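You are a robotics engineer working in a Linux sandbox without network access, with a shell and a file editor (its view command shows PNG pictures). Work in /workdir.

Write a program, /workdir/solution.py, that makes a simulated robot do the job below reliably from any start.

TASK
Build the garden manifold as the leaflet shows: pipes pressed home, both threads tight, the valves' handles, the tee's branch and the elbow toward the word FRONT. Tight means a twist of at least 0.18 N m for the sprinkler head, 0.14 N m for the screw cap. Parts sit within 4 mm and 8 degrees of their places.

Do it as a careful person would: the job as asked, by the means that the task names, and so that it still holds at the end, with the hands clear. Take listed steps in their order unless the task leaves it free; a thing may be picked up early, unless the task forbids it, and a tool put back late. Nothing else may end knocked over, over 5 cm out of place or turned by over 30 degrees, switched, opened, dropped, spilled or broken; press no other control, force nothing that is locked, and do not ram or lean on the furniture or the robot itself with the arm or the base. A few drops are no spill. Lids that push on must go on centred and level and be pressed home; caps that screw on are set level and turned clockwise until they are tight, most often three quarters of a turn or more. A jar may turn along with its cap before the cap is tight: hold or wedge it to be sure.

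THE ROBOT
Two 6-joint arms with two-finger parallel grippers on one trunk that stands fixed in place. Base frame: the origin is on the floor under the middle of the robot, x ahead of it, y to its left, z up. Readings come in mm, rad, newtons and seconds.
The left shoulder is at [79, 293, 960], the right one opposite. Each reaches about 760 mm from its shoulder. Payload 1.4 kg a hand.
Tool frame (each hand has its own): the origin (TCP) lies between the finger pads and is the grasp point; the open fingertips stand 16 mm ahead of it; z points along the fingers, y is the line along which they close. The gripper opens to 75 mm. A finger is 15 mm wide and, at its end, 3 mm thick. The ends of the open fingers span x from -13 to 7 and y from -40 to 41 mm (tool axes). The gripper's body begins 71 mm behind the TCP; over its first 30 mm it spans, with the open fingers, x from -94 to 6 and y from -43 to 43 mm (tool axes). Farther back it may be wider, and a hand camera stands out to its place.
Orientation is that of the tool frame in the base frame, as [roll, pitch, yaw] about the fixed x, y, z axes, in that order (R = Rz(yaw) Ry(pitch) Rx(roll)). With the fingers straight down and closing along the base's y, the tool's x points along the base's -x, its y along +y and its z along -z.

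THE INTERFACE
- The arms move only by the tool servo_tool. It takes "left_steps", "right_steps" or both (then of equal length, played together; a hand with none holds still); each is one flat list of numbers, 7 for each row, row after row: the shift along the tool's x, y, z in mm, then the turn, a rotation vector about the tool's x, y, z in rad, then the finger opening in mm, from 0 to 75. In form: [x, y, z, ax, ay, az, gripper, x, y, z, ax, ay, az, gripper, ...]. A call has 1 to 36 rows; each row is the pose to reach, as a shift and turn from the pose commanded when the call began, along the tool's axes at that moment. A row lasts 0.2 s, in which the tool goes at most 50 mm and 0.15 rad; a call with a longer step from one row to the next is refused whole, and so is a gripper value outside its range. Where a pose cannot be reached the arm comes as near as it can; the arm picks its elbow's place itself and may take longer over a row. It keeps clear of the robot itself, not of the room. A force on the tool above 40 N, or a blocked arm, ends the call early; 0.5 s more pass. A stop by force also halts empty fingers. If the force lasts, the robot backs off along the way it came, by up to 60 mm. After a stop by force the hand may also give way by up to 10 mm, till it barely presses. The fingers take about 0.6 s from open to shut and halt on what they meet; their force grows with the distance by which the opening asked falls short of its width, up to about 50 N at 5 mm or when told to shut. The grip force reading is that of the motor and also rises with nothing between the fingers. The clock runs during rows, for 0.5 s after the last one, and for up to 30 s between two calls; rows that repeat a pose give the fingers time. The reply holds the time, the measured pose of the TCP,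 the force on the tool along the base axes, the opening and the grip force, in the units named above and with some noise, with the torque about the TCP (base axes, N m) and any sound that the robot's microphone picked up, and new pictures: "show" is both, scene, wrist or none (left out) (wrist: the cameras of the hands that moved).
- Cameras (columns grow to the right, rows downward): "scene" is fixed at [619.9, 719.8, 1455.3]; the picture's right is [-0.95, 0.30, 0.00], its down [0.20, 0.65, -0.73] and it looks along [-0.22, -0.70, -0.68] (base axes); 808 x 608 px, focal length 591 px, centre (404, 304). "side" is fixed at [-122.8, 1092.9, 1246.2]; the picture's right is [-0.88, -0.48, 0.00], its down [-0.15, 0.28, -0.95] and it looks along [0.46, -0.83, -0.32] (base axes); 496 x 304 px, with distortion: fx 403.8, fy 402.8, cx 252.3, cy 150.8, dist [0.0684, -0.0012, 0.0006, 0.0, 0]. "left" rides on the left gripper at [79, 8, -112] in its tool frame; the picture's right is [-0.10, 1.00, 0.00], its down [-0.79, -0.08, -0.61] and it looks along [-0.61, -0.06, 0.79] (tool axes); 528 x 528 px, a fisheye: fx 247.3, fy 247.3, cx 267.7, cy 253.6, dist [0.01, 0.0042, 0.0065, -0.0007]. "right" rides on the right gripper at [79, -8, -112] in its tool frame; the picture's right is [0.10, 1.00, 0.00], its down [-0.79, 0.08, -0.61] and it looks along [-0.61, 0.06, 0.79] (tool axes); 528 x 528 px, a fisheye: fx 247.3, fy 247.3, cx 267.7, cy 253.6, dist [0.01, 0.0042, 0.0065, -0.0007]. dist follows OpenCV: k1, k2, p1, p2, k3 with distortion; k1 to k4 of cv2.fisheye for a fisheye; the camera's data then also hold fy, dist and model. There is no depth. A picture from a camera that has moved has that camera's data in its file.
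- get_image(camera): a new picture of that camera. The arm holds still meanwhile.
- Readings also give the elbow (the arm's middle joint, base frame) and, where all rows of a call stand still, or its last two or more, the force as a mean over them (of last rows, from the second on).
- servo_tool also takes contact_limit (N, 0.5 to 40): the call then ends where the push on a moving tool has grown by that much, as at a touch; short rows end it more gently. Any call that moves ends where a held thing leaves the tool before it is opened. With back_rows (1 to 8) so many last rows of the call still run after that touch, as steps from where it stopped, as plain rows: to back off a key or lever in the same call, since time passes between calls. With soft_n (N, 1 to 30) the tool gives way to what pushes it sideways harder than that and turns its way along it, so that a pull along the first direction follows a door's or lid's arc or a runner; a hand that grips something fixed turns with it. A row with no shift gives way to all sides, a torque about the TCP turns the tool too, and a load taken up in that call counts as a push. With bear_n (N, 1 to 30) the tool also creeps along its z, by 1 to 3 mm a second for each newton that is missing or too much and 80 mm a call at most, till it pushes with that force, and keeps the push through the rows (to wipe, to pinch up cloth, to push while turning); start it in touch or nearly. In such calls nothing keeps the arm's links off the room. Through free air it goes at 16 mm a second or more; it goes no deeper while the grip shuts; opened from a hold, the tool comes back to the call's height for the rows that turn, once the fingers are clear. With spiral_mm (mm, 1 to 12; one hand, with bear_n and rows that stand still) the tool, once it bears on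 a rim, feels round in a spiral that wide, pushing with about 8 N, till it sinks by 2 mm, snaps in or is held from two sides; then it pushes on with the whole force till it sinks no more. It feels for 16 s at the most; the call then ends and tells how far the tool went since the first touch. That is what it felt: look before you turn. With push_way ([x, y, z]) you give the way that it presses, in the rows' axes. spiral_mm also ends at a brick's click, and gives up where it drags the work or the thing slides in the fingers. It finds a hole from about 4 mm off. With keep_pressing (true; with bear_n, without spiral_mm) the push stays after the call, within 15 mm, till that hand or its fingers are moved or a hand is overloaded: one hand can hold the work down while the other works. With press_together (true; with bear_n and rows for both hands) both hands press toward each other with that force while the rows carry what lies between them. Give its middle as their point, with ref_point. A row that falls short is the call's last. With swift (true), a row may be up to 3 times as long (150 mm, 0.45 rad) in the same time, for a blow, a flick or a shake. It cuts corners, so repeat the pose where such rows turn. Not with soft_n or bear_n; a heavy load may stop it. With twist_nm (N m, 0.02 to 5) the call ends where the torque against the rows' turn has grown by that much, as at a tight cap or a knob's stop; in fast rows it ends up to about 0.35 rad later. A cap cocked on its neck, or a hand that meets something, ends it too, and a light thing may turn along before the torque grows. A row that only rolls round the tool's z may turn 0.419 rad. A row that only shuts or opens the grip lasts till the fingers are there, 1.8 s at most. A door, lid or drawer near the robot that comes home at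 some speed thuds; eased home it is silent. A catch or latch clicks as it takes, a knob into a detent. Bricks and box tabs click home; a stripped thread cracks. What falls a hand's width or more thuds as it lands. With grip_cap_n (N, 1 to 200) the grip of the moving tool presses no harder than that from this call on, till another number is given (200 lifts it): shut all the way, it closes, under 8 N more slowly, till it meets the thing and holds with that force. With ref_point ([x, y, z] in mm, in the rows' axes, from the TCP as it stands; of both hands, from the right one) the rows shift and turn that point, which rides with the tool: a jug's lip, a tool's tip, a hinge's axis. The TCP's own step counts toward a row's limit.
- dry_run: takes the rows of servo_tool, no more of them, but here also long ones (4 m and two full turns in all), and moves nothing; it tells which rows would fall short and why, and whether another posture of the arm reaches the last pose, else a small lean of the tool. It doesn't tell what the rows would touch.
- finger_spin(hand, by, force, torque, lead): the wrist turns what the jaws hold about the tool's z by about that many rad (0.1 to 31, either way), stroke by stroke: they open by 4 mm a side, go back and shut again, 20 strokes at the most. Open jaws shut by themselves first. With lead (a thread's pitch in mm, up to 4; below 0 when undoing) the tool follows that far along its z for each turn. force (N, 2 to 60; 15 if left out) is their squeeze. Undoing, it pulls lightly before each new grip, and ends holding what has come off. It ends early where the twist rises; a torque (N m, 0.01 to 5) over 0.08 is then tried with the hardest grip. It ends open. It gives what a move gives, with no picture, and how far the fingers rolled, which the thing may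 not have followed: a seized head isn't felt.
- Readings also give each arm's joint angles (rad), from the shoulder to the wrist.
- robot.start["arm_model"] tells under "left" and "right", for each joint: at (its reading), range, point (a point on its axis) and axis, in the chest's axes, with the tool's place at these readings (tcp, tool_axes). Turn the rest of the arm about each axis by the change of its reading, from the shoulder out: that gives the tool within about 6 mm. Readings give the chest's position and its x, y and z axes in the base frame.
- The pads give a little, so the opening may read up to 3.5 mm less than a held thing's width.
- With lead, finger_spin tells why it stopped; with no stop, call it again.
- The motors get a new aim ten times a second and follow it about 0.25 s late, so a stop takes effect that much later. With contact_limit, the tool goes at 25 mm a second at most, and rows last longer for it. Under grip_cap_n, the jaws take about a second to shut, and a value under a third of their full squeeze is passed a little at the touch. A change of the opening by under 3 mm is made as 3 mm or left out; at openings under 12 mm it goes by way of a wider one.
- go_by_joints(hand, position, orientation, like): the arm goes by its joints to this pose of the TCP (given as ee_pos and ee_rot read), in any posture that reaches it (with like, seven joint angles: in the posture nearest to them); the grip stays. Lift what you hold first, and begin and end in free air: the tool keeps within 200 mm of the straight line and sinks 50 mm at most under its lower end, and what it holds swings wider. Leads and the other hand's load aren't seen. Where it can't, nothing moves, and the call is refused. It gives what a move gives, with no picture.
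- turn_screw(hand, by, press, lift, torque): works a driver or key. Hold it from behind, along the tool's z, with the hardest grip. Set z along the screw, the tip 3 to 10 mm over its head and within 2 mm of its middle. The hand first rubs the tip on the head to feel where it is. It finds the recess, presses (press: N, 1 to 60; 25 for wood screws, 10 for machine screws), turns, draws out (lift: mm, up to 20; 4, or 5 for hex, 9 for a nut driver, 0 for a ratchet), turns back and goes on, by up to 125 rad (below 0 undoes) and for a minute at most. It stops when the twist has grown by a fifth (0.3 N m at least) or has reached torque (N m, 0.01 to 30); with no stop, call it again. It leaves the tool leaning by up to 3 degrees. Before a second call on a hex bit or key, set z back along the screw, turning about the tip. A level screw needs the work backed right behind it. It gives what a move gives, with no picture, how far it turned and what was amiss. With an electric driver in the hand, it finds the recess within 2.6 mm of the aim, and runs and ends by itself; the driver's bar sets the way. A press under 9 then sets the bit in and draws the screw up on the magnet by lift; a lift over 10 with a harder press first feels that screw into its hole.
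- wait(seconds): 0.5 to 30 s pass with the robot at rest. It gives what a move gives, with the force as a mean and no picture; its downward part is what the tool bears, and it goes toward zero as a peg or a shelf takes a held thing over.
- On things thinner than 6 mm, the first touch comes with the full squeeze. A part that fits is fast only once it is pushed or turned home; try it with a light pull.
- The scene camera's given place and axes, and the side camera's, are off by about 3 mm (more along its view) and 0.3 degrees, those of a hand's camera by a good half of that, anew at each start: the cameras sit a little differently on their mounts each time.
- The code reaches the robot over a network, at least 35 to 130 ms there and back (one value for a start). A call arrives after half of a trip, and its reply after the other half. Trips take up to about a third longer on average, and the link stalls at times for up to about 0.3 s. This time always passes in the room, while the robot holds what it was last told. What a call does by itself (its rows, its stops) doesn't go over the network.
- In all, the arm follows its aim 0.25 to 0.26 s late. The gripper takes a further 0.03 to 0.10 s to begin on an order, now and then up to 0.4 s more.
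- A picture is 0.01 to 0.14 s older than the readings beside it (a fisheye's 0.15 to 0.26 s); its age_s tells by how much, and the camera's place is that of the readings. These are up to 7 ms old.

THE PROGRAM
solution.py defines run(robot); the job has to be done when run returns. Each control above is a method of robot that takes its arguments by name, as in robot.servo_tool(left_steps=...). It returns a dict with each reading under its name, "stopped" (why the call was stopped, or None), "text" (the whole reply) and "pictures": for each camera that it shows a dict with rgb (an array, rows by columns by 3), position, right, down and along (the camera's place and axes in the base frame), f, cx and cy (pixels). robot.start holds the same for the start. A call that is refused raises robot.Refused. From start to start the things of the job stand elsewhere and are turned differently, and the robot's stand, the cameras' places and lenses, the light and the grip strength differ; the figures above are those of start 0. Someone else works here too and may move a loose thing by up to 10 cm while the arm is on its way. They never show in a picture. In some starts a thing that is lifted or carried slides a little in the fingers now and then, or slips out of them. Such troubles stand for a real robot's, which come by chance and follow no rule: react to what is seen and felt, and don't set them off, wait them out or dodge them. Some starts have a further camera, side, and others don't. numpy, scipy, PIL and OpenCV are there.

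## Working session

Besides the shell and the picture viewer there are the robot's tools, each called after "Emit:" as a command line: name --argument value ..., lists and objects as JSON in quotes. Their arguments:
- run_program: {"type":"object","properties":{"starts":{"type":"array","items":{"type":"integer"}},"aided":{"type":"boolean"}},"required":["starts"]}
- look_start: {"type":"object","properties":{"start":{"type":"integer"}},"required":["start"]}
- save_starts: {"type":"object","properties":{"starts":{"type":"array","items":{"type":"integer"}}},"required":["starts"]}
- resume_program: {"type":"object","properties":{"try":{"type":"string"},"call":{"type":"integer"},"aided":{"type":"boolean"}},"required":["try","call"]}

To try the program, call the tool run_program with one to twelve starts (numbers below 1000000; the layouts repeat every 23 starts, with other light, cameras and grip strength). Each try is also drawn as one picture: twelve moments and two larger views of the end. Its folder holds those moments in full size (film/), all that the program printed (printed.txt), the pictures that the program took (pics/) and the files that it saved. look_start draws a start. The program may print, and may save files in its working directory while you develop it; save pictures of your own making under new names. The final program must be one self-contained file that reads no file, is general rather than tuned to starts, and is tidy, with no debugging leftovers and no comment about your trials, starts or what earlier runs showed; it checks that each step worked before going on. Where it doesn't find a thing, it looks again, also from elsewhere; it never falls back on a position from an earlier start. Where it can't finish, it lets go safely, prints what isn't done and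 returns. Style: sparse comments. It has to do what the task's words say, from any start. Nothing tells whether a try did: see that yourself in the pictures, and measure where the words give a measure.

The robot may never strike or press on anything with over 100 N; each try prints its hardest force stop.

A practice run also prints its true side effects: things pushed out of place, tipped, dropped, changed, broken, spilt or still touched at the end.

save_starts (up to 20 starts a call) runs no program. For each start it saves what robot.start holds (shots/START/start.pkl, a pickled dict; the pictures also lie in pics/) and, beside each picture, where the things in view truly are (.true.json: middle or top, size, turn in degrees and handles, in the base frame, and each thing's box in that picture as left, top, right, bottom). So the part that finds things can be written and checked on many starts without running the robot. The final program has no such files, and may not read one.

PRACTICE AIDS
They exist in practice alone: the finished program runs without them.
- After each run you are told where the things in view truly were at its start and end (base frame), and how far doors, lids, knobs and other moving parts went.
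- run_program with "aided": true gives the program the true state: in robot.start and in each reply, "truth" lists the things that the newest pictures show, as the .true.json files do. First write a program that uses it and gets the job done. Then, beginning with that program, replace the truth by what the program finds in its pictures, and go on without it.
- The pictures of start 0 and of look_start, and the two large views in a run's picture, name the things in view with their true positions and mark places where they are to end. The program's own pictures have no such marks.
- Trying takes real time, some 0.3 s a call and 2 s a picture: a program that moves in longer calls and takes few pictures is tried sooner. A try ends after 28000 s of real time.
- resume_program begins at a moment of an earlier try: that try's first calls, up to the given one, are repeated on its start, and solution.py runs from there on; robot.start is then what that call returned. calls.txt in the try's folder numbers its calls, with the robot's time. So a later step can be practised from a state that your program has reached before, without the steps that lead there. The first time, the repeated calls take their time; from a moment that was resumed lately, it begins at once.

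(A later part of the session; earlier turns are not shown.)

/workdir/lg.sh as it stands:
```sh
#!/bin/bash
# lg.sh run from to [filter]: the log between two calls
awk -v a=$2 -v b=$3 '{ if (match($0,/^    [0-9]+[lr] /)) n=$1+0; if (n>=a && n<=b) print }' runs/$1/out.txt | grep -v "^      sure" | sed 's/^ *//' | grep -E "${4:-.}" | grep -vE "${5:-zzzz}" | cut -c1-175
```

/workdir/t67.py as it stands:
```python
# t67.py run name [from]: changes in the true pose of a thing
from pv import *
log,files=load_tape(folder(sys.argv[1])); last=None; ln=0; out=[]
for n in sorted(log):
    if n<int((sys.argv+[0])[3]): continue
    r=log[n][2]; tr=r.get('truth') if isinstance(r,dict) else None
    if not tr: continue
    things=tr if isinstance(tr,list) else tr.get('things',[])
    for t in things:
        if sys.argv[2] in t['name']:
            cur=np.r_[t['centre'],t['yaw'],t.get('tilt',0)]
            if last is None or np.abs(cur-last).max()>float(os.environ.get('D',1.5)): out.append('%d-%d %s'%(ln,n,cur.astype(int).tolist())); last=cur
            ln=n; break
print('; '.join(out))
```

Emit:
run_program --starts '[232,236,239,240,241,244,245,246,247,248,250,252]' --aided true

```text
start 232: the program ran to its end; ended at 2025 s after 847 calls; force stops 0; side effects: none; picture: runs/039_start232/film.png
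truly, at the start (base frame, mm): manifold header middle [464.0, -95.0, 767.0], turned -92.0 degrees; threaded adaptor middle [355.0, -353.0, 752.0], turned -12.0 degrees; rubber washer middle [327.0, -406.0, 738.0], turned -90.0 degrees; blue-handled stop valve middle [502.0, -406.0, 768.0], turned -90.0 degrees; red-handled stop valve middle [502.0, -461.0, 768.0], turned -90.0 degrees; banded tee middle [498.0, -516.0, 768.0], turned -90.0 degrees; hose tail middle [446.0, -445.0, 756.0], turned 11.0 degrees; spout elbow middle [404.0, -488.0, 756.0], turned -90.0 degrees; stop end middle [490.0, -594.0, 733.0], turned 3.0 degrees; long pipe middle [499.0, 261.0, 786.0], turned -89.0 degrees; short pipe middle [436.0, 260.0, 769.0], turned -89.0 degrees; short pipe middle [405.0, 195.0, 769.0], turned -89.0 degrees; long pipe middle [468.0, 197.0, 786.0], turned -89.0 degrees; sprinkler head middle [342.0, -458.0, 744.0], turned -95.0 degrees; screw cap middle [296.0, -507.0, 738.0], turned -38.0 degrees; stub pipe middle [310.0, 257.0, 760.0], turned -89.0 degrees
truly, at the end (base frame, mm): manifold header middle [466.0, -96.0, 767.0], turned -92.0 degrees; threaded adaptor middle [473.0, 74.0, 885.0], turned 70.0 degrees; rubber washer middle [472.0, 74.0, 896.0], turned -15.0 degrees; blue-handled stop valve middle [460.0, -11.0, 866.0], turned -92.0 degrees; red-handled stop valve middle [457.0, -96.0, 866.0], turned -93.0 degrees; banded tee middle [449.0, -181.0, 901.0], turned -88.0 degrees; hose tail middle [469.0, -11.0, 947.0], turned 84.0 degrees; spout elbow middle [452.0, -95.0, 946.0], turned -92.0 degrees; stop end middle [462.0, -181.0, 969.0], turned -177.0 degrees; long pipe middle [462.0, -181.0, 828.0], turned -135.0 degrees; short pipe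 middle [466.0, -96.0, 810.0], turned -111.0 degrees; short pipe middle [469.0, -11.0, 810.0], turned -96.0 degrees; long pipe middle [472.0, 74.0, 828.0], turned -104.0 degrees; sprinkler head middle [473.0, 74.0, 920.0], turned -170.0 degrees; screw cap middle [459.0, -266.0, 811.0], turned 34.0 degrees; stub pipe middle [462.0, -181.0, 947.0], turned -154.0 degrees
troubles [('washer', 1)] skipped None open []

start 236: the program ran to its end; ended at 2112 s after 854 calls; force stops 0; side effects: none; picture: runs/039_start236/film.png
truly, at the start (base frame, mm): manifold header middle [418.0, -44.0, 767.0], turned -86.0 degrees; threaded adaptor middle [306.0, -155.0, 736.0], turned 93.0 degrees; rubber washer middle [327.0, -356.0, 738.0], turned -90.0 degrees; blue-handled stop valve middle [502.0, -356.0, 768.0], turned -90.0 degrees; red-handled stop valve middle [502.0, -411.0, 768.0], turned -90.0 degrees; banded tee middle [498.0, -466.0, 768.0], turned -90.0 degrees; hose tail middle [393.0, -392.0, 756.0], turned -98.0 degrees; spout elbow middle [404.0, -438.0, 756.0], turned -90.0 degrees; stop end middle [343.0, -492.0, 744.0], turned 128.0 degrees; long pipe middle [495.0, 313.0, 786.0], turned -89.0 degrees; short pipe middle [432.0, 312.0, 769.0], turned -89.0 degrees; short pipe middle [399.0, 248.0, 769.0], turned -89.0 degrees; long pipe middle [462.0, 249.0, 786.0], turned -89.0 degrees; sprinkler head middle [351.0, -403.0, 744.0], turned -5.0 degrees; screw cap middle [496.0, -527.0, 736.0], turned -88.0 degrees; stub pipe middle [306.0, 310.0, 760.0], turned -89.0 degrees
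truly, at the end (base frame, mm): manifold header middle [418.0, -45.0, 767.0], turned -86.0 degrees; threaded adaptor middle [406.0, 125.0, 885.0], turned 41.0 degrees; rubber washer middle [407.0, 125.0, 896.0], turned -43.0 degrees; blue-handled stop valve middle [403.0, 40.0, 866.0], turned -86.0 degrees; red-handled stop valve middle [409.0, -45.0, 866.0], turned -85.0 degrees; banded tee middle [411.0, -130.0, 901.0], turned -86.0 degrees; hose tail middle [412.0, 40.0, 947.0], turned 41.0 degrees; spout elbow middle [404.0, -45.0, 946.0], turned -87.0 degrees; stop end middle [424.0, -129.0, 969.0], turned 176.0 degrees; long pipe middle [406.0, 125.0, 828.0], turned -129.0 degrees; short pipe middle [418.0, -45.0, 810.0], turned -124.0 degrees; short pipe middle [412.0, 40.0, 810.0], turned -115.0 degrees; long pipe middle [424.0, -129.0, 828.0], turned -163.0 degrees; sprinkler head middle [406.0, 125.0, 920.0], turned 75.0 degrees; screw cap middle [430.0, -214.0, 811.0], turned -8.0 degrees; stub pipe middle [424.0, -129.0, 947.0], turned 155.0 degrees
troubles [('washer', 1), ('sprinkler head', 1)] skipped None open []

start 239: the program ran to its end; ended at 3546 s after 1140 calls; force stops 0; side effects: stop end on the floor; picture: runs/039_start239/film.png
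truly, at the start (base frame, mm): manifold header middle [499.0, -37.0, 767.0], turned -93.0 degrees; threaded adaptor middle [438.0, -327.0, 752.0], turned -46.0 degrees; rubber washer middle [377.0, -356.0, 738.0], turned -90.0 degrees; blue-handled stop valve middle [552.0, -356.0, 768.0], turned -90.0 degrees; red-handled stop valve middle [552.0, -411.0, 768.0], turned -90.0 degrees; banded tee middle [548.0, -466.0, 768.0], turned -90.0 degrees; hose tail middle [469.0, -383.0, 756.0], turned -90.0 degrees; spout elbow middle [454.0, -438.0, 756.0], turned -90.0 degrees; stop end middle [325.0, -291.0, 734.0], turned -124.0 degrees; long pipe middle [559.0, 312.0, 786.0], turned -90.0 degrees; short pipe middle [496.0, 312.0, 769.0], turned -90.0 degrees; short pipe middle [463.0, 248.0, 769.0], turned -90.0 degrees; long pipe middle [526.0, 248.0, 786.0], turned -90.0 degrees; sprinkler head middle [377.0, -411.0, 751.0], turned -90.0 degrees; screw cap middle [391.0, -492.0, 738.0], turned 29.0 degrees; stub pipe middle [370.0, 312.0, 760.0], turned -90.0 degrees
truly, at the end (base frame, mm): manifold header middle [500.0, -37.0, 767.0], turned -92.0 degrees; threaded adaptor middle [507.0, 133.0, 885.0], turned 6.0 degrees; rubber washer middle [508.0, 133.0, 896.0], turned -74.0 degrees; blue-handled stop valve middle [495.0, 49.0, 866.0], turned -93.0 degrees; red-handled stop valve middle [491.0, -36.0, 866.0], turned -92.0 degrees; banded tee middle [483.0, -121.0, 901.0], turned -94.0 degrees; hose tail middle [504.0, 48.0, 947.0], turned 0.0 degrees; spout elbow middle [486.0, -36.0, 946.0], turned -92.0 degrees; stop end middle [222.0, 132.0, 15.0], turned -31.0 degrees; long pipe middle [496.0, -122.0, 828.0], turned -157.0 degrees; short pipe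 middle [500.0, -37.0, 810.0], turned -123.0 degrees; short pipe middle [503.0, 48.0, 810.0], turned -109.0 degrees; long pipe middle [507.0, 133.0, 828.0], turned -92.0 degrees; sprinkler head middle [507.0, 133.0, 920.0], turned -59.0 degrees; screw cap middle [492.0, -207.0, 811.0], turned 102.0 degrees; stub pipe middle [500.0, -37.0, 912.0], turned -123.0 degrees
troubles [('stop end', 12)] skipped ['stop end'] open ['stop end']

start 240: the program ran to its end; ended at 3062 s after 1029 calls; force stops 0; side effects: none; picture: runs/039_start240/film.png
truly, at the start (base frame, mm): manifold header middle [520.0, -40.0, 767.0], turned -90.0 degrees; threaded adaptor middle [400.0, -286.0, 743.0], turned 148.0 degrees; rubber washer middle [377.0, -356.0, 738.0], turned -90.0 degrees; blue-handled stop valve middle [552.0, -356.0, 768.0], turned -90.0 degrees; red-handled stop valve middle [552.0, -411.0, 768.0], turned -90.0 degrees; banded tee middle [548.0, -466.0, 768.0], turned -90.0 degrees; hose tail middle [453.0, -362.0, 756.0], turned -31.0 degrees; spout elbow middle [454.0, -438.0, 756.0], turned -90.0 degrees; stop end middle [546.0, -512.0, 744.0], turned 58.0 degrees; long pipe middle [571.0, 314.0, 786.0], turned -90.0 degrees; short pipe middle [508.0, 314.0, 769.0], turned -90.0 degrees; short pipe middle [502.0, 237.0, 740.0], turned 150.0 degrees; long pipe middle [537.0, 250.0, 786.0], turned -90.0 degrees; sprinkler head middle [377.0, -411.0, 751.0], turned -90.0 degrees; screw cap middle [378.0, -513.0, 738.0], turned 149.0 degrees; stub pipe middle [382.0, 314.0, 760.0], turned -90.0 degrees
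truly, at the end (base frame, mm): manifold header middle [513.0, -42.0, 767.0], turned -93.0 degrees; threaded adaptor middle [521.0, 128.0, 885.0], turned -164.0 degrees; rubber washer middle [521.0, 128.0, 896.0], turned -9.0 degrees; blue-handled stop valve middle [579.0, -266.0, 742.0], turned 26.0 degrees; red-handled stop valve middle [504.0, -41.0, 866.0], turned -93.0 degrees; banded tee middle [496.0, -126.0, 901.0], turned -93.0 degrees; hose tail middle [455.0, -361.0, 756.0], turned -32.0 degrees; spout elbow middle [500.0, -41.0, 946.0], turned -92.0 degrees; stop end middle [509.0, -127.0, 969.0], turned 117.0 degrees; long pipe middle [510.0, -127.0, 828.0], turned -160.0 degrees; short pipe middle [517.0, 43.0, 810.0], turned -138.0 degrees; short pipe middle [513.0, -42.0, 810.0], turned 158.0 degrees; long pipe middle [521.0, 128.0, 828.0], turned -93.0 degrees; sprinkler head middle [521.0, 128.0, 920.0], turned -68.0 degrees; screw cap middle [506.0, -211.0, 811.0], turned -154.0 degrees; stub pipe middle [381.0, 314.0, 760.0], turned -90.0 degrees
troubles [('blue valve', 12), ('sprinkler head', 2)] skipped ['blue valve'] open ['blue valve', 'stub pipe', 'hose tail']

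start 241: the program ran to its end; ended at 2155 s after 957 calls; force stops 0; side effects: none; picture: runs/039_start241/film.png
truly, at the start (base frame, mm): manifold header middle [573.0, 5.0, 767.0], turned -88.0 degrees; threaded adaptor middle [473.0, -206.0, 743.0], turned 11.0 degrees; rubber washer middle [427.0, -306.0, 738.0], turned -90.0 degrees; blue-handled stop valve middle [602.0, -306.0, 768.0], turned -90.0 degrees; red-handled stop valve middle [602.0, -361.0, 768.0], turned -90.0 degrees; banded tee middle [598.0, -416.0, 768.0], turned -90.0 degrees; hose tail middle [519.0, -333.0, 756.0], turned -90.0 degrees; spout elbow middle [504.0, -388.0, 756.0], turned -90.0 degrees; stop end middle [519.0, -443.0, 744.0], turned -90.0 degrees; long pipe middle [614.0, 362.0, 786.0], turned -94.0 degrees; short pipe middle [551.0, 367.0, 769.0], turned -94.0 degrees; short pipe middle [534.0, 300.0, 740.0], turned 99.0 degrees; long pipe middle [577.0, 301.0, 786.0], turned -94.0 degrees; sprinkler head middle [435.0, -375.0, 744.0], turned 15.0 degrees; screw cap middle [460.0, -451.0, 738.0], turned -130.0 degrees; stub pipe middle [425.0, 375.0, 760.0], turned -94.0 degrees
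truly, at the end (base frame, mm): manifold header middle [556.0, 0.0, 767.0], turned -83.0 degrees; threaded adaptor middle [536.0, 169.0, 885.0], turned 59.0 degrees; rubber washer middle [536.0, 170.0, 896.0], turned -46.0 degrees; blue-handled stop valve middle [537.0, 84.0, 866.0], turned -83.0 degrees; red-handled stop valve middle [547.0, -1.0, 866.0], turned -83.0 degrees; banded tee middle [553.0, -87.0, 901.0], turned -79.0 degrees; hose tail middle [546.0, 85.0, 947.0], turned -20.0 degrees; spout elbow middle [542.0, -1.0, 946.0], turned -84.0 degrees; stop end middle [566.0, -84.0, 969.0], turned -39.0 degrees; long pipe middle [566.0, -84.0, 828.0], turned -163.0 degrees; short pipe middle [546.0, 85.0, 810.0], turned -104.0 degrees; short pipe middle [556.0, 0.0, 810.0], turned -120.0 degrees; long pipe middle [536.0, 169.0, 828.0], turned -87.0 degrees; sprinkler head middle [536.0, 169.0, 920.0], turned 47.0 degrees; screw cap middle [576.0, -168.0, 811.0], turned -96.0 degrees; stub pipe middle [556.0, 0.0, 912.0], turned -131.0 degrees
troubles [] skipped None open []

start 244: the program ran to its end; ended at 2808 s after 826 calls; force stops 0; side effects: none; picture: runs/039_start244/film.png
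truly, at the start (base frame, mm): manifold header middle [520.0, -40.0, 767.0], turned -90.0 degrees; threaded adaptor middle [414.0, -252.0, 743.0], turned -154.0 degrees; rubber washer middle [377.0, -356.0, 738.0], turned -90.0 degrees; blue-handled stop valve middle [552.0, -356.0, 768.0], turned -90.0 degrees; red-handled stop valve middle [552.0, -411.0, 768.0], turned -90.0 degrees; banded tee middle [548.0, -466.0, 768.0], turned -90.0 degrees; hose tail middle [491.0, -366.0, 756.0], turned -20.0 degrees; spout elbow middle [454.0, -438.0, 756.0], turned -90.0 degrees; stop end middle [430.0, -484.0, 744.0], turned -94.0 degrees; long pipe middle [541.0, 325.0, 786.0], turned -84.0 degrees; short pipe middle [478.0, 318.0, 769.0], turned -84.0 degrees; short pipe middle [451.0, 251.0, 769.0], turned -84.0 degrees; long pipe middle [514.0, 258.0, 786.0], turned -84.0 degrees; sprinkler head middle [377.0, -411.0, 751.0], turned -90.0 degrees; screw cap middle [365.0, -504.0, 738.0], turned 60.0 degrees; stub pipe middle [352.0, 306.0, 760.0], turned -84.0 degrees
truly, at the end (base frame, mm): manifold header middle [519.0, -40.0, 767.0], turned -90.0 degrees; threaded adaptor middle [520.0, 130.0, 885.0], turned -105.0 degrees; rubber washer middle [411.0, 235.0, 745.0], turned 152.0 degrees; blue-handled stop valve middle [510.0, 45.0, 866.0], turned -89.0 degrees; red-handled stop valve middle [510.0, -40.0, 866.0], turned -90.0 degrees; banded tee middle [505.0, -126.0, 901.0], turned -87.0 degrees; hose tail middle [519.0, 45.0, 947.0], turned 6.0 degrees; spout elbow middle [505.0, -39.0, 946.0], turned -93.0 degrees; stop end middle [518.0, -125.0, 969.0], turned -45.0 degrees; long pipe middle [519.0, -125.0, 828.0], turned -124.0 degrees; short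 pipe middle [519.0, -40.0, 810.0], turned -109.0 degrees; short pipe middle [519.0, 45.0, 810.0], turned -123.0 degrees; long pipe middle [519.0, 130.0, 828.0], turned -81.0 degrees; sprinkler head middle [377.0, -411.0, 751.0], turned -90.0 degrees; screw cap middle [518.0, -210.0, 811.0], turned 97.0 degrees; stub pipe middle [518.0, -125.0, 947.0], turned -81.0 degrees
troubles [('washer', 13)] skipped ['washer'] open ['washer', 'sprinkler head']

start 245: the program ran to its end; ended at 1861 s after 804 calls; force stops 0; side effects: none; picture: runs/039_start245/film.png
truly, at the start (base frame, mm): manifold header middle [381.0, 65.0, 767.0], turned 113.0 degrees; threaded adaptor middle [390.0, -208.0, 752.0], turned 7.0 degrees; rubber washer middle [327.0, -256.0, 738.0], turned -90.0 degrees; blue-handled stop valve middle [502.0, -256.0, 768.0], turned -90.0 degrees; red-handled stop valve middle [502.0, -311.0, 768.0], turned -90.0 degrees; banded tee middle [498.0, -366.0, 768.0], turned -90.0 degrees; hose tail middle [419.0, -283.0, 756.0], turned -90.0 degrees; spout elbow middle [404.0, -338.0, 756.0], turned -90.0 degrees; stop end middle [409.0, -415.0, 744.0], turned 96.0 degrees; long pipe middle [512.0, 423.0, 786.0], turned -86.0 degrees; short pipe middle [468.0, 411.0, 740.0], turned 41.0 degrees; short pipe middle [421.0, 353.0, 769.0], turned -86.0 degrees; long pipe middle [484.0, 357.0, 786.0], turned -86.0 degrees; sprinkler head middle [327.0, -311.0, 751.0], turned -90.0 degrees; screw cap middle [327.0, -366.0, 738.0], turned -90.0 degrees; stub pipe middle [324.0, 410.0, 760.0], turned -86.0 degrees
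truly, at the end (base frame, mm): manifold header middle [380.0, 65.0, 767.0], turned 113.0 degrees; threaded adaptor middle [447.0, -92.0, 885.0], turned 43.0 degrees; rubber washer middle [446.0, -92.0, 896.0], turned -117.0 degrees; blue-handled stop valve middle [422.0, -10.0, 866.0], turned 112.0 degrees; red-handled stop valve middle [389.0, 68.0, 866.0], turned 110.0 degrees; banded tee middle [359.0, 148.0, 901.0], turned 113.0 degrees; hose tail middle [413.0, -14.0, 947.0], turned -111.0 degrees; spout elbow middle [393.0, 70.0, 946.0], turned 113.0 degrees; stop end middle [347.0, 143.0, 969.0], turned 109.0 degrees; long pipe middle [347.0, 143.0, 828.0], turned -114.0 degrees; short pipe middle [380.0, 65.0, 810.0], turned -144.0 degrees; short pipe middle [413.0, -14.0, 810.0], turned -98.0 degrees; long pipe middle [447.0, -92.0, 828.0], turned -121.0 degrees; sprinkler head middle [447.0, -92.0, 920.0], turned -69.0 degrees; screw cap middle [314.0, 221.0, 811.0], turned -65.0 degrees; stub pipe middle [380.0, 65.0, 912.0], turned -138.0 degrees
troubles [] skipped None open []

start 246: the program ran to its end; ended at 3809 s after 1465 calls; force stops 0; side effects: none; picture: runs/039_start246/film.png
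truly, at the start (base frame, mm): manifold header middle [570.0, 10.0, 767.0], turned -90.0 degrees; threaded adaptor middle [460.0, -191.0, 743.0], turned 162.0 degrees; rubber washer middle [427.0, -306.0, 738.0], turned -90.0 degrees; blue-handled stop valve middle [602.0, -306.0, 768.0], turned -90.0 degrees; red-handled stop valve middle [602.0, -361.0, 768.0], turned -90.0 degrees; banded tee middle [598.0, -416.0, 768.0], turned -90.0 degrees; hose tail middle [519.0, -333.0, 756.0], turned -90.0 degrees; spout elbow middle [493.0, -421.0, 742.0], turned 113.0 degrees; stop end middle [567.0, -461.0, 744.0], turned 81.0 degrees; long pipe middle [590.0, 375.0, 786.0], turned -87.0 degrees; short pipe middle [512.0, 389.0, 740.0], turned -36.0 degrees; short pipe middle [498.0, 306.0, 769.0], turned -87.0 degrees; long pipe middle [561.0, 309.0, 786.0], turned -87.0 degrees; sprinkler head middle [427.0, -361.0, 751.0], turned -90.0 degrees; screw cap middle [417.0, -465.0, 738.0], turned 69.0 degrees; stub pipe middle [402.0, 365.0, 760.0], turned -87.0 degrees
truly, at the end (base frame, mm): manifold header middle [560.0, -1.0, 767.0], turned -88.0 degrees; threaded adaptor middle [555.0, 169.0, 885.0], turned -177.0 degrees; rubber washer middle [556.0, 169.0, 896.0], turned -55.0 degrees; blue-handled stop valve middle [549.0, 84.0, 866.0], turned -89.0 degrees; red-handled stop valve middle [560.0, 8.0, 866.0], turned -180.0 degrees; banded tee middle [549.0, -87.0, 901.0], turned -84.0 degrees; hose tail middle [558.0, 84.0, 947.0], turned 3.0 degrees; spout elbow middle [546.0, -2.0, 946.0], turned -88.0 degrees; stop end middle [563.0, -86.0, 969.0], turned 111.0 degrees; long pipe middle [563.0, -86.0, 828.0], turned -146.0 degrees; short pipe middle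 [560.0, -1.0, 810.0], turned -160.0 degrees; short pipe middle [558.0, 84.0, 810.0], turned -100.0 degrees; long pipe middle [556.0, 169.0, 828.0], turned -85.0 degrees; sprinkler head middle [555.0, 169.0, 920.0], turned -17.0 degrees; screw cap middle [565.0, -171.0, 811.0], turned 125.0 degrees; stub pipe middle [562.0, -86.0, 947.0], turned 164.0 degrees
troubles [('red valve', 12), ('washer', 4), ('stub pipe', 1), ('elbow', 2)] skipped ['red valve'] open ['red valve']

start 247: the program ran to its end; ended at 3083 s after 1191 calls; force stops 1, the hardest at 54 N; side effects: none; picture: runs/039_start247/film.png
truly, at the start (base frame, mm): manifold header middle [418.0, -41.0, 767.0], turned -84.0 degrees; threaded adaptor middle [501.0, -313.0, 752.0], turned -92.0 degrees; rubber washer middle [331.0, -351.0, 738.0], turned -94.0 degrees; blue-handled stop valve middle [506.0, -362.0, 768.0], turned -94.0 degrees; red-handled stop valve middle [502.0, -417.0, 768.0], turned -94.0 degrees; banded tee middle [495.0, -471.0, 768.0], turned -94.0 degrees; hose tail middle [421.0, -384.0, 756.0], turned -94.0 degrees; spout elbow middle [403.0, -438.0, 756.0], turned -94.0 degrees; stop end middle [490.0, -516.0, 744.0], turned -106.0 degrees; long pipe middle [524.0, 328.0, 786.0], turned -89.0 degrees; short pipe middle [461.0, 327.0, 769.0], turned -89.0 degrees; short pipe middle [429.0, 263.0, 769.0], turned -89.0 degrees; long pipe middle [492.0, 264.0, 786.0], turned -89.0 degrees; sprinkler head middle [328.0, -405.0, 751.0], turned -94.0 degrees; screw cap middle [281.0, -453.0, 736.0], turned 154.0 degrees; stub pipe middle [335.0, 325.0, 760.0], turned -89.0 degrees
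truly, at the end (base frame, mm): manifold header middle [396.0, -58.0, 767.0], turned -89.0 degrees; threaded adaptor middle [394.0, 112.0, 885.0], turned -70.0 degrees; rubber washer middle [394.0, 112.0, 896.0], turned 123.0 degrees; blue-handled stop valve middle [386.0, 27.0, 866.0], turned -91.0 degrees; red-handled stop valve middle [387.0, -58.0, 866.0], turned -89.0 degrees; banded tee middle [383.0, -143.0, 901.0], turned -89.0 degrees; hose tail middle [395.0, 27.0, 947.0], turned 1.0 degrees; spout elbow middle [382.0, -58.0, 946.0], turned -89.0 degrees; stop end middle [397.0, -143.0, 969.0], turned -45.0 degrees; long pipe middle [397.0, -143.0, 828.0], turned -179.0 degrees; short pipe middle [396.0, -58.0, 810.0], turned -125.0 degrees; short pipe middle [395.0, 27.0, 810.0], turned -116.0 degrees; long pipe middle [394.0, 112.0, 828.0], turned -111.0 degrees; sprinkler head middle [394.0, 112.0, 920.0], turned -37.0 degrees; screw cap middle [398.0, -228.0, 811.0], turned -155.0 degrees; stub pipe middle [396.0, -58.0, 912.0], turned -139.0 degrees
troubles [('tee', 1), ('washer', 4), ('stub pipe', 4)] skipped None open []

start 248: the program ran to its end; ended at 2489 s after 1131 calls; force stops 1, the hardest at 40 N; side effects: none; picture: runs/039_start248/film.png
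truly, at the start (base frame, mm): manifold header middle [540.0, 16.0, 767.0], turned -90.0 degrees; threaded adaptor middle [489.0, -259.0, 752.0], turned -42.0 degrees; rubber washer middle [427.0, -306.0, 738.0], turned -90.0 degrees; blue-handled stop valve middle [602.0, -306.0, 768.0], turned -90.0 degrees; red-handled stop valve middle [602.0, -361.0, 768.0], turned -90.0 degrees; banded tee middle [598.0, -416.0, 768.0], turned -90.0 degrees; hose tail middle [519.0, -333.0, 756.0], turned -90.0 degrees; spout elbow middle [504.0, -388.0, 756.0], turned -90.0 degrees; stop end middle [466.0, -431.0, 744.0], turned -163.0 degrees; long pipe middle [609.0, 362.0, 786.0], turned -90.0 degrees; short pipe middle [546.0, 362.0, 769.0], turned -90.0 degrees; short pipe middle [513.0, 298.0, 769.0], turned -90.0 degrees; long pipe middle [576.0, 298.0, 786.0], turned -90.0 degrees; sprinkler head middle [427.0, -361.0, 751.0], turned -90.0 degrees; screw cap middle [383.0, -448.0, 736.0], turned -142.0 degrees; stub pipe middle [401.0, 353.0, 740.0], turned -158.0 degrees
truly, at the end (base frame, mm): manifold header middle [543.0, 28.0, 767.0], turned -91.0 degrees; threaded adaptor middle [548.0, 197.0, 885.0], turned 13.0 degrees; rubber washer middle [547.0, 197.0, 896.0], turned -9.0 degrees; blue-handled stop valve middle [537.0, 113.0, 866.0], turned -91.0 degrees; red-handled stop valve middle [534.0, 28.0, 866.0], turned -92.0 degrees; banded tee middle [528.0, -58.0, 901.0], turned -87.0 degrees; hose tail middle [546.0, 112.0, 947.0], turned 14.0 degrees; spout elbow middle [530.0, 27.0, 946.0], turned -88.0 degrees; stop end middle [541.0, -57.0, 969.0], turned -119.0 degrees; long pipe middle [541.0, -57.0, 828.0], turned -132.0 degrees; short pipe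 middle [543.0, 28.0, 810.0], turned -122.0 degrees; short pipe middle [545.0, 113.0, 810.0], turned -105.0 degrees; long pipe middle [548.0, 197.0, 828.0], turned -87.0 degrees; sprinkler head middle [548.0, 197.0, 920.0], turned 34.0 degrees; screw cap middle [539.0, -142.0, 811.0], turned 8.0 degrees; stub pipe middle [541.0, -57.0, 947.0], turned 161.0 degrees
troubles [('washer', 1)] skipped None open []

start 250: the program ran to its end; ended at 2203 s after 1013 calls; force stops 0; side effects: none; picture: runs/039_start250/film.png
truly, at the start (base frame, mm): manifold header middle [497.0, 10.0, 767.0], turned -88.0 degrees; threaded adaptor middle [358.0, -252.0, 752.0], turned -14.0 degrees; rubber washer middle [377.0, -306.0, 738.0], turned -90.0 degrees; blue-handled stop valve middle [552.0, -306.0, 768.0], turned -90.0 degrees; red-handled stop valve middle [552.0, -361.0, 768.0], turned -90.0 degrees; banded tee middle [548.0, -416.0, 768.0], turned -90.0 degrees; hose tail middle [439.0, -299.0, 756.0], turned 66.0 degrees; spout elbow middle [454.0, -388.0, 756.0], turned -90.0 degrees; stop end middle [469.0, -443.0, 744.0], turned -90.0 degrees; long pipe middle [561.0, 356.0, 786.0], turned -92.0 degrees; short pipe middle [498.0, 357.0, 769.0], turned -92.0 degrees; short pipe middle [463.0, 294.0, 769.0], turned -92.0 degrees; long pipe middle [526.0, 292.0, 786.0], turned -92.0 degrees; sprinkler head middle [396.0, -370.0, 744.0], turned -3.0 degrees; screw cap middle [354.0, -450.0, 738.0], turned 118.0 degrees; stub pipe middle [372.0, 361.0, 760.0], turned -92.0 degrees
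truly, at the end (base frame, mm): manifold header middle [498.0, 9.0, 767.0], turned -88.0 degrees; threaded adaptor middle [491.0, 179.0, 885.0], turned 68.0 degrees; rubber washer middle [492.0, 179.0, 896.0], turned -21.0 degrees; blue-handled stop valve middle [486.0, 94.0, 866.0], turned -90.0 degrees; red-handled stop valve middle [489.0, 9.0, 866.0], turned -88.0 degrees; banded tee middle [489.0, -76.0, 901.0], turned -87.0 degrees; hose tail middle [495.0, 94.0, 947.0], turned 98.0 degrees; spout elbow middle [485.0, 9.0, 946.0], turned -89.0 degrees; stop end middle [502.0, -75.0, 969.0], turned -49.0 degrees; long pipe middle [501.0, -76.0, 828.0], turned -131.0 degrees; short pipe middle [498.0, 9.0, 810.0], turned -134.0 degrees; short pipe middle [495.0, 94.0, 810.0], turned -113.0 degrees; long pipe middle [491.0, 179.0, 828.0], turned -84.0 degrees; sprinkler head middle [491.0, 179.0, 920.0], turned 61.0 degrees; screw cap middle [505.0, -161.0, 811.0], turned -165.0 degrees; stub pipe middle [498.0, 9.0, 912.0], turned -131.0 degrees
troubles [] skipped None open []

start 252: the program ran to its end; ended at 3494 s after 1153 calls; force stops 0; side effects: none; picture: runs/039_start252/film.png
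truly, at the start (base frame, mm): manifold header middle [506.0, 5.0, 767.0], turned -84.0 degrees; threaded adaptor middle [354.0, -201.0, 743.0], turned 5.0 degrees; rubber washer middle [377.0, -306.0, 738.0], turned -90.0 degrees; blue-handled stop valve middle [552.0, -306.0, 768.0], turned -90.0 degrees; red-handled stop valve middle [552.0, -361.0, 768.0], turned -90.0 degrees; banded tee middle [556.0, -427.0, 768.0], turned 139.0 degrees; hose tail middle [469.0, -333.0, 756.0], turned -90.0 degrees; spout elbow middle [454.0, -388.0, 756.0], turned -90.0 degrees; stop end middle [469.0, -443.0, 744.0], turned -90.0 degrees; long pipe middle [561.0, 356.0, 786.0], turned -97.0 degrees; short pipe middle [499.0, 364.0, 769.0], turned -97.0 degrees; short pipe middle [458.0, 305.0, 769.0], turned -97.0 degrees; long pipe middle [521.0, 297.0, 786.0], turned -97.0 degrees; sprinkler head middle [377.0, -361.0, 751.0], turned -90.0 degrees; screw cap middle [414.0, -481.0, 735.0], turned 91.0 degrees; stub pipe middle [374.0, 379.0, 760.0], turned -97.0 degrees
truly, at the end (base frame, mm): manifold header middle [486.0, 158.0, 771.0], turned -83.0 degrees; threaded adaptor middle [465.0, 324.0, 893.0], turned 158.0 degrees; rubber washer middle [465.0, 324.0, 904.0], turned -33.0 degrees; blue-handled stop valve middle [467.0, 239.0, 872.0], turned -83.0 degrees; red-handled stop valve middle [477.0, 155.0, 870.0], turned -83.0 degrees; banded tee middle [483.0, 68.0, 903.0], turned -79.0 degrees; hose tail middle [469.0, -333.0, 756.0], turned -90.0 degrees; spout elbow middle [473.0, 152.0, 951.0], turned -82.0 degrees; stop end middle [497.0, 70.0, 972.0], turned -31.0 degrees; long pipe middle [496.0, 72.0, 831.0], turned -125.0 degrees; short pipe middle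 [475.0, 241.0, 816.0], turned -79.0 degrees; short pipe middle [486.0, 157.0, 815.0], turned -114.0 degrees; long pipe middle [465.0, 325.0, 836.0], turned -86.0 degrees; sprinkler head middle [465.0, 323.0, 933.0], turned 41.0 degrees; screw cap middle [507.0, -12.0, 812.0], turned -175.0 degrees; stub pipe middle [486.0, 155.0, 917.0], turned -132.0 degrees
troubles [('long pipe', 1), ('short pipe', 2), ('adaptor', 2), ('washer', 1), ('sprinkler head', 12), ('stub pipe', 12)] skipped ['sprinkler head', 'stub pipe'] open ['sprinkler head', 'stub pipe', 'hose tail']
```

```bash
cd /workdir; for s in 239 240 244 246 252 247 248 236 232; do echo "== $s"; grep -E "TROUBLE|SKIPPED|raised: no way to bring" runs/039_start$s/out.txt | cut -c1-120 | head -24; done
```

```text
== 239
!!TROUBLE grab 922 the fingers missed the stop end
!!TROUBLE grab 946 the fingers missed the stop end
  (raised: no way to bring the stop end to its place)
  (raised: no way to bring the stop end to its place)
  (raised: no way to bring the stop end to its place)
  (raised: no way to bring the stop end to its place)
  (raised: no way to bring the stop end to its place)
  (raised: no way to bring the stop end to its place)
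  (raised: no way to bring the stop end to its place)
  (raised: no way to bring the stop end to its place)
  (raised: no way to bring the stop end to its place)
  (raised: no way to bring the stop end to its place)
!!TROUBLE install 1121 no way to bring the stop end to its place
!!SKIPPED stop end 3 no way to bring the stop end to its place
== 240
!!TROUBLE enter 361 the right arm was stopped on its way
  (raised: no way to bring the blue valve to its place)
  (raised: no way to bring the blue valve to its place)
  (raised: no way to bring the blue valve to its place)
  (raised: no way to bring the blue valve to its place)
  (raised: no way to bring the blue valve to its place)
  (raised: no way to bring the blue valve to its place)
  (raised: no way to bring the blue valve to its place)
  (raised: no way to bring the blue valve to its place)
  (raised: no way to bring the blue valve to its place)
  (raised: no way to bring the blue valve to its place)
  (raised: no way to bring the blue valve to its place)
!!TROUBLE install 482 no way to bring the blue valve to its place
!!SKIPPED blue valve 1 no way to bring the blue valve to its place
!!TROUBLE tighten 678 out of reach of the right arm
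!!TROUBLE tighten 739 the right hand has met something
== 244
!!TROUBLE leave 432 the washer is not seen in its place
!!TROUBLE seek 490 the washer was not found
!!TROUBLE seek 542 the washer was not found
!!TROUBLE seek 595 the washer was not found
!!TROUBLE seek 648 the washer was not found
!!SKIPPED washer 0 the washer was not found
== 246
!!TROUBLE grab 456 the fingers missed the washer
!!TROUBLE grab 479 the fingers missed the washer
!!TROUBLE grab 501 the fingers missed the washer
!!TROUBLE grab 524 the fingers missed the washer
!!TROUBLE enter 961 the left arm was stopped on its way
!!TROUBLE enter 1197 the elbow does not go into its place
!!TROUBLE find_header 1202 the header was not found
!!TROUBLE regrip 1381 no way to take hold of the red valve
!!TROUBLE find_header 1385 the header was not found
!!TROUBLE find_header 1389 the header was not found
!!TROUBLE find_header 1393 the header was not found
!!TROUBLE find_header 1397 the header was not found
!!TROUBLE find_header 1401 the header was not found
!!TROUBLE find_header 1405 the header was not found
!!TROUBLE find_header 1409 the header was not found
!!TROUBLE find_header 1413 the header was not found
!!TROUBLE find_header 1417 the header was not found
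!!TROUBLE find_header 1421 the header was not found
!!TROUBLE find_header 1425 the header was not found
!!SKIPPED red valve 2 the header was not found
!!TROUBLE find_header 1429 the header was not found
== 252
!!TROUBLE enter 257 out of reach of the left arm
!!TROUBLE reach_for 290 the short pipe is not where it was
!!TROUBLE grab 304 the fingers missed the short pipe
!!TROUBLE reach_for 383 the adaptor is not where it was
!!TROUBLE enter 540 the adaptor does not go into its place
!!TROUBLE grab 713 the fingers missed the washer
!!TROUBLE screw_tight 796 no way to hold the adaptor and turn the sprinkler head
!!TROUBLE find_header 801 the header was not found
!!TROUBLE find_header 805 the header was not found
!!TROUBLE screw_tight 812 no way to hold the adaptor and turn the sprinkler head
!!TROUBLE find_header 817 the header was not found
!!TROUBLE find_header 821 the header was not found
!!TROUBLE find_header 825 the header was not found
!!TROUBLE find_header 829 the header was not found
!!TROUBLE find_header 833 the header was not found
!!TROUBLE find_header 837 the header was not found
!!TROUBLE find_header 841 the header was not found
!!TROUBLE find_header 845 the header was not found
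!!SKIPPED sprinkler head 0 the header was not found
!!TROUBLE find_header 849 the header was not found
!!TROUBLE reach_for 850 the stub pipe is not where it was
!!TROUBLE find_header 854 the header was not found
!!TROUBLE reach_for 863 the stub pipe is not where it was
!!TROUBLE find_header 867 the header was not found
== 247
!!TROUBLE enter 566 the tee does not go into its place
!!TROUBLE grab 634 the fingers missed the washer
!!TROUBLE grab 656 the fingers missed the washer
!!TROUBLE grab 681 the fingers missed the washer
!!TROUBLE seat_washer 716 out of reach of the right arm
!!TROUBLE reach_for 985 the stub pipe is not where it was
!!TROUBLE seek 1044 the stub pipe was not found
== 248
!!TROUBLE grab 476 the fingers missed the washer
== 236
!!TROUBLE reach_for 431 the right arm has fallen short
!!TROUBLE set_down 476 no clear way for the right arm
== 232
!!TROUBLE seat_washer 423 the washer has not caught on the thread
```

```bash
cd /workdir && ./lg.sh 039_start246 447 458 | cut -c1-150; ./lg.sh 039_start247 626 636 | cut -c1-150; ./lg.sh 039_start248 468 478 | cut -c1-150; echo; ./lg.sh 039_start239 912 950 "" "try_view|park" | cut -c1-170
```

```text
447r travel<reach_for g20.0 F(1 -0 0) Tz0.00 s48 T(2.8 1.1 -1.8) t0 y-90.0
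448r _go2<reach_for g20.0 F(-0 1 0) Tz-0.01 s48 T(2.8 1.1 -1.8) t0 y-90.0
449r _go2<close_in g20.0 F(0 -0 -0) Tz0.02 s39 T(2.8 1.2 -1.8) t0 y-90.0
450r touch<grab g20.0 F(-1 -0 6) Tz0.06
451r touch<relax g20.0 F(-0 -0 3) Tz-0.01
452r touch<grab g20.0 F(2 0 4) Tz0.01
453r pinch<grasp g0.0 F(-1 -0 1) Tz-0.03
454r pinch<grasp g0.0 F(-1 -0 1) Tz-0.02
455r let_go<pinch g20.0 F(0 -1 1) Tz0.02
456r _go2<let_go g20.0 F(1 -0 -0) Tz-0.02 s3 T(-10.1 -4.8 -4.8) t18 y-127.0
(raised: the fingers missed the washer)
!!TROUBLE grab 456 the fingers missed the washer
Trying again: the fingers missed the washer.
>recover #456 t=1191 
457r recover<install g45.0 F(3 -0 -1) Tz0.00
458r travel<park g45.0 F(-1 -0 -1) Tz0.01
>seek #458 t=1195 
>search 458 ['washer'] [[342.0, -557.0], [682.0, -167.0]]
626r _go2<close_in g20.0 F(-0 1 1) Tz-0.01 s40 T(3.8 -0.4 -1.0) t0 y-94.0
627r touch<grab g19.8 F(-4 1 13) Tz-0.04
628r touch<relax g20.0 F(-1 -1 7) Tz-0.02
629r touch<relax g20.0 F(0 -0 4) Tz-0.01
630r touch<grab g19.8 F(-1 1 8) Tz-0.05
631r pinch<grasp g4.0 F(-0 0 0) Tz0.02 STOP stopped in row 1 (right hand): the force on the tool passed its limit at 54 N (the readings are from after
632r pinch<grasp g0.0 F(-0 -0 -0) Tz0.00
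633r let_go<pinch g20.0 F(0 0 1) Tz0.02
634r _go2<let_go g20.0 F(0 -1 -1) Tz0.01 s3 T(-6.2 0.6 -4.0) t18 y-134.0
(raised: the fingers missed the washer)
!!TROUBLE grab 634 the fingers missed the washer
Trying again: the fingers missed the washer.
>recover #634 t=1458 
635r recover<install g45.0 F(1 -1 -1) Tz0.02
636r travel<park g45.0 F(0 0 -0) Tz-0.03
>seek #636 t=1463 
>search 636 ['washer'] [[233.0, -615.0], [588.0, -208.0]]
468l _go2<close_in g20.8 F(-2 2 1) Tz-0.01 s67 T(1.5 1.4 -0.7) t0 y-43.0
469l _go2<close_in g20.8 F(-1 2 0) Tz-0.03 s68 T(1.5 1.4 -0.7) t0 y-43.0
470l touch<grab g20.8 F(-0 0 7) Tz0.03
471l touch<relax g20.8 F(-1 1 2) Tz0.09
472l touch<grab g20.8 F(2 -0 4) Tz0.04
473l pinch<grasp g3.8 F(-1 0 -0) Tz0.00 STOP stopped in row 1 (left hand): the force on the tool passed its limit at 40 N (the readings are from after
474l pinch<grasp g0.0 F(1 1 0) Tz-0.02
475l let_go<pinch g19.8 F(-1 1 0) Tz0.02
476l _go2<let_go g19.8 F(2 -2 -1) Tz-0.01 s71 T(1.3 0.7 -0.6) t0 y-44.0
(raised: the fingers missed the washer)
!!TROUBLE grab 476 the fingers missed the washer
Trying again: the fingers missed the washer.
>recover #476 t=1137 
477l recover<install g45.1 F(1 -2 0) Tz0.01
478r recover<install g45.1 F(-0 -1 -0) Tz0.03

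912r _go2<let_go g41.9 F(0 0 0) Tz-0.01 miss(-0.7 0.4 -8.3) lean1.2 s29 T(-277.5 254.6 -967.5) t0 y-31.0 |79 T(0.5 0.5 1.2) t0 y-92.0 HEARD thud, thud, thud, thud
913l second_look<leave g74.9 F(-1 1 1) Tz0.04 miss(-0.7 0.4 -8.3) lean1.1 s0 T(-277.1 254.5 -967.4) t0 y-31.0 |40 T(0.7 0.1 1.2) t0 y-92.0
fitted stop end True sure 2 miss (-0.5 0.1 -9.3) askew 0.0  T(-277.4 254.8 -966.4) t0 y-31.0 |  T(0.7 0.1 1.2) t0 y-92.0
>regrip #913 t=2038 
>grab #913 t=2038 stop end R at(499 -123 967) axis(0.0 -0.0 1.0) tilt21 reach473 grip(-1 0 17) cost0.5 play16
>reach_for #913 t=2038 
915r travel<reach_for g41.9 F(-3 -1 -1) Tz0.01 miss(2.4 -0.6 -9.3) lean3.4 s22 T(-280.4 256.2 -966.5) t0 y-31.0 |62 T(0.6 0.6 1.2) t0 y-92.0
916r _go2<reach_for g41.9 F(-0 -1 -0) Tz-0.01 miss(2.1 -1.1 -9.4) lean1.9 s13 T(-279.8 256.5 -966.4) t0 y-31.0 |70 T(0.6 0.6 1.2) t0 y-92.0
917r _go2<close_in g41.9 F(3 1 0) Tz-0.01 miss(2.0 -1.1 -9.5) lean1.5 s30 T(-279.3 256.5 -966.4) t0 y-31.0 |80 T(0.5 0.6 1.2) t0 y-92.0
918r _go2<close_in g41.9 F(2 1 0) Tz0.01 miss(1.9 -1.3 -9.5) lean0.8 s26 T(-279.2 256.6 -966.3) t0 y-31.0 |79 T(0.6 0.7 1.2) t0 y-92.0
919r pinch<grasp g20.9 F(1 0 -0) Tz0.03 miss(1.9 -1.3 -9.5) lean0.8
920r pinch<grasp g20.9 F(0 1 -0) Tz-0.01 miss(1.9 -1.3 -9.5) lean0.8
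921r let_go<pinch g42.8 F(1 -0 1) Tz0.03 miss(1.9 -1.3 -9.5) lean0.8
922r _go2<let_go g42.8 F(-1 -0 -2) Tz-0.03 miss(1.9 -1.4 -9.5) lean0.8 s15 T(-279.1 256.6 -966.3) t0 y-31.0 |81 T(0.6 0.7 1.2) t0 y-92.0
(raised: the fingers missed the stop end)
!!TROUBLE grab 922 the fingers missed the stop end
Trying again: the fingers missed the stop end.
>recover #922 t=2059 
>find_header #923 t=2063 
>inspect #926 t=2085 
fitted stop end False sure 0 miss (2.3 -1.1 -9.8) askew 0.0  T(-279.1 256.7 -966.4) t0 y-31.0 |  T(0.0 1.1 0.8) t0 y-92.0
fitted tee True sure 48 miss (-0.3 0.0 -22.1) askew -1.3  T(-2.1 1.7 0.5) t0 y-94.0 |  T(0.0 1.1 0.8) t0 y-92.0
>inspect #928 t=2094 
fitted stop end True sure 3 miss (-0.3 0.1 -24.5) askew 0.0  T(-275.6 253.9 -951.4) t0 y-31.0 |  T(0.3 1.1 0.9) t0 y-92.0
fitted tee True sure 53 miss (-0.3 0.1 -22.9) askew -1.2  T(-2.0 1.8 1.4) t0 y-94.0 |  T(0.3 1.1 0.9) t0 y-92.0
>seek #930 t=2102 
>search 930 ['stop end'] [[366.0, -260.0], [636.0, 10.0]]
find stop (552 -26)24
find stop (376 -238)13 stop (550 -27)16
find stop (376 -229)11
searched 38s 939 missing [] stop (376 -229 739)(0.3 0.3 0.9)
>grab #939 t=2178 stop end R at(371 -233 726) axis(0.3 0.3 0.9) tilt10 reach323 grip(-4 0 21) cost0.2 play16
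>reach_for #939 t=2178 
940r travel<reach_for g42.8 F(-0 -1 0) Tz0.04 s39 T(-152.7 363.0 -724.0) t0 y-31.0
941r _go2<reach_for g42.8 F(-0 -1 1) Tz0.00 s23 T(-152.8 363.0 -723.9) t0 y-31.0
942r _go2<close_in g42.8 F(1 0 2) Tz-0.03 s14 T(-153.1 363.1 -724.0) t0 y-31.0
943r pinch<grasp g0.0 F(-1 0 -0) Tz-0.03
944r pinch<grasp g0.0 F(-0 0 0) Tz-0.04
945r let_go<pinch g42.8 F(-0 1 1) Tz0.03
946r _go2<let_go g42.8 F(0 -1 -0) Tz0.00 s2 T(-153.1 363.1 -724.0) t0 y-31.0
(raised: the fingers missed the stop end)
!!TROUBLE grab 946 the fingers missed the stop end
Trying again: the fingers missed the stop end.
>recover #946 t=2196 
>inspect #947 t=2199 
fitted stop end True sure 3 miss (-0.5 0.6 -22.1) askew 0.0  T(-276.3 253.7 -954.2) t0 y-31.0 |  T(-0.0 1.1 1.0) t0 y-92.0
fitted tee True sure 56 miss (-0.3 0.0 -23.0) askew -1.0  T(-2.1 1.7 1.4) t0 y-94.0 |  T(-0.0 1.1 1.0) t0 y-92.0
>seek #949 t=2207 
>search 949 ['stop end'] [[366.0, -260.0], [636.0, 10.0]]
```

```bash
cd /workdir && python t67.py 039_start252 "manifold header" 2>&1 | cut -c1-150 | head -30; python t67.py 039_start246 "red-handled stop valve" 2>&1 | cut -c1-150 | tail -8;  python t67.py 039_start239 "stop end" 2>&1 | cut -c1-150 | tail -8; python t67.py 039_start244 "rubber washer" 2>&1 | cut -c1-150 | tail -8
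```

```text
0-0 [506, 5, 767, -84, 0]; 235-236 [504, 5, 767, -84, 0]; 258-259 [480, 155, 774, -82, 2]; 259-260 [480, 157, 771, -82, 1]; 345-346 [482, 157, 771, -8
0-0 [602, -361, 768, -90, 0]; 402-403 [598, -360, 792, -90, 1]; 404-405 [548, -2, 909, -88, 0]; 408-409 [549, -2, 897, -89, 1]; 410-411 [552, -2, 893,
0-0 [325, -291, 734, -124, 90]; 842-843 [323, -291, 761, -124, 90]; 844-845 [492, -123, 1004, -40, 179]; 848-849 [496, -121, 997, -40, 178]; 850-851 [
0-0 [377, -356, 738, -90, 0]; 412-413 [382, -357, 739, -83, 4]; 414-415 [382, -356, 767, -87, 4]; 416-417 [523, 128, 928, -12, 18]; 420-421 [521, 129,
```

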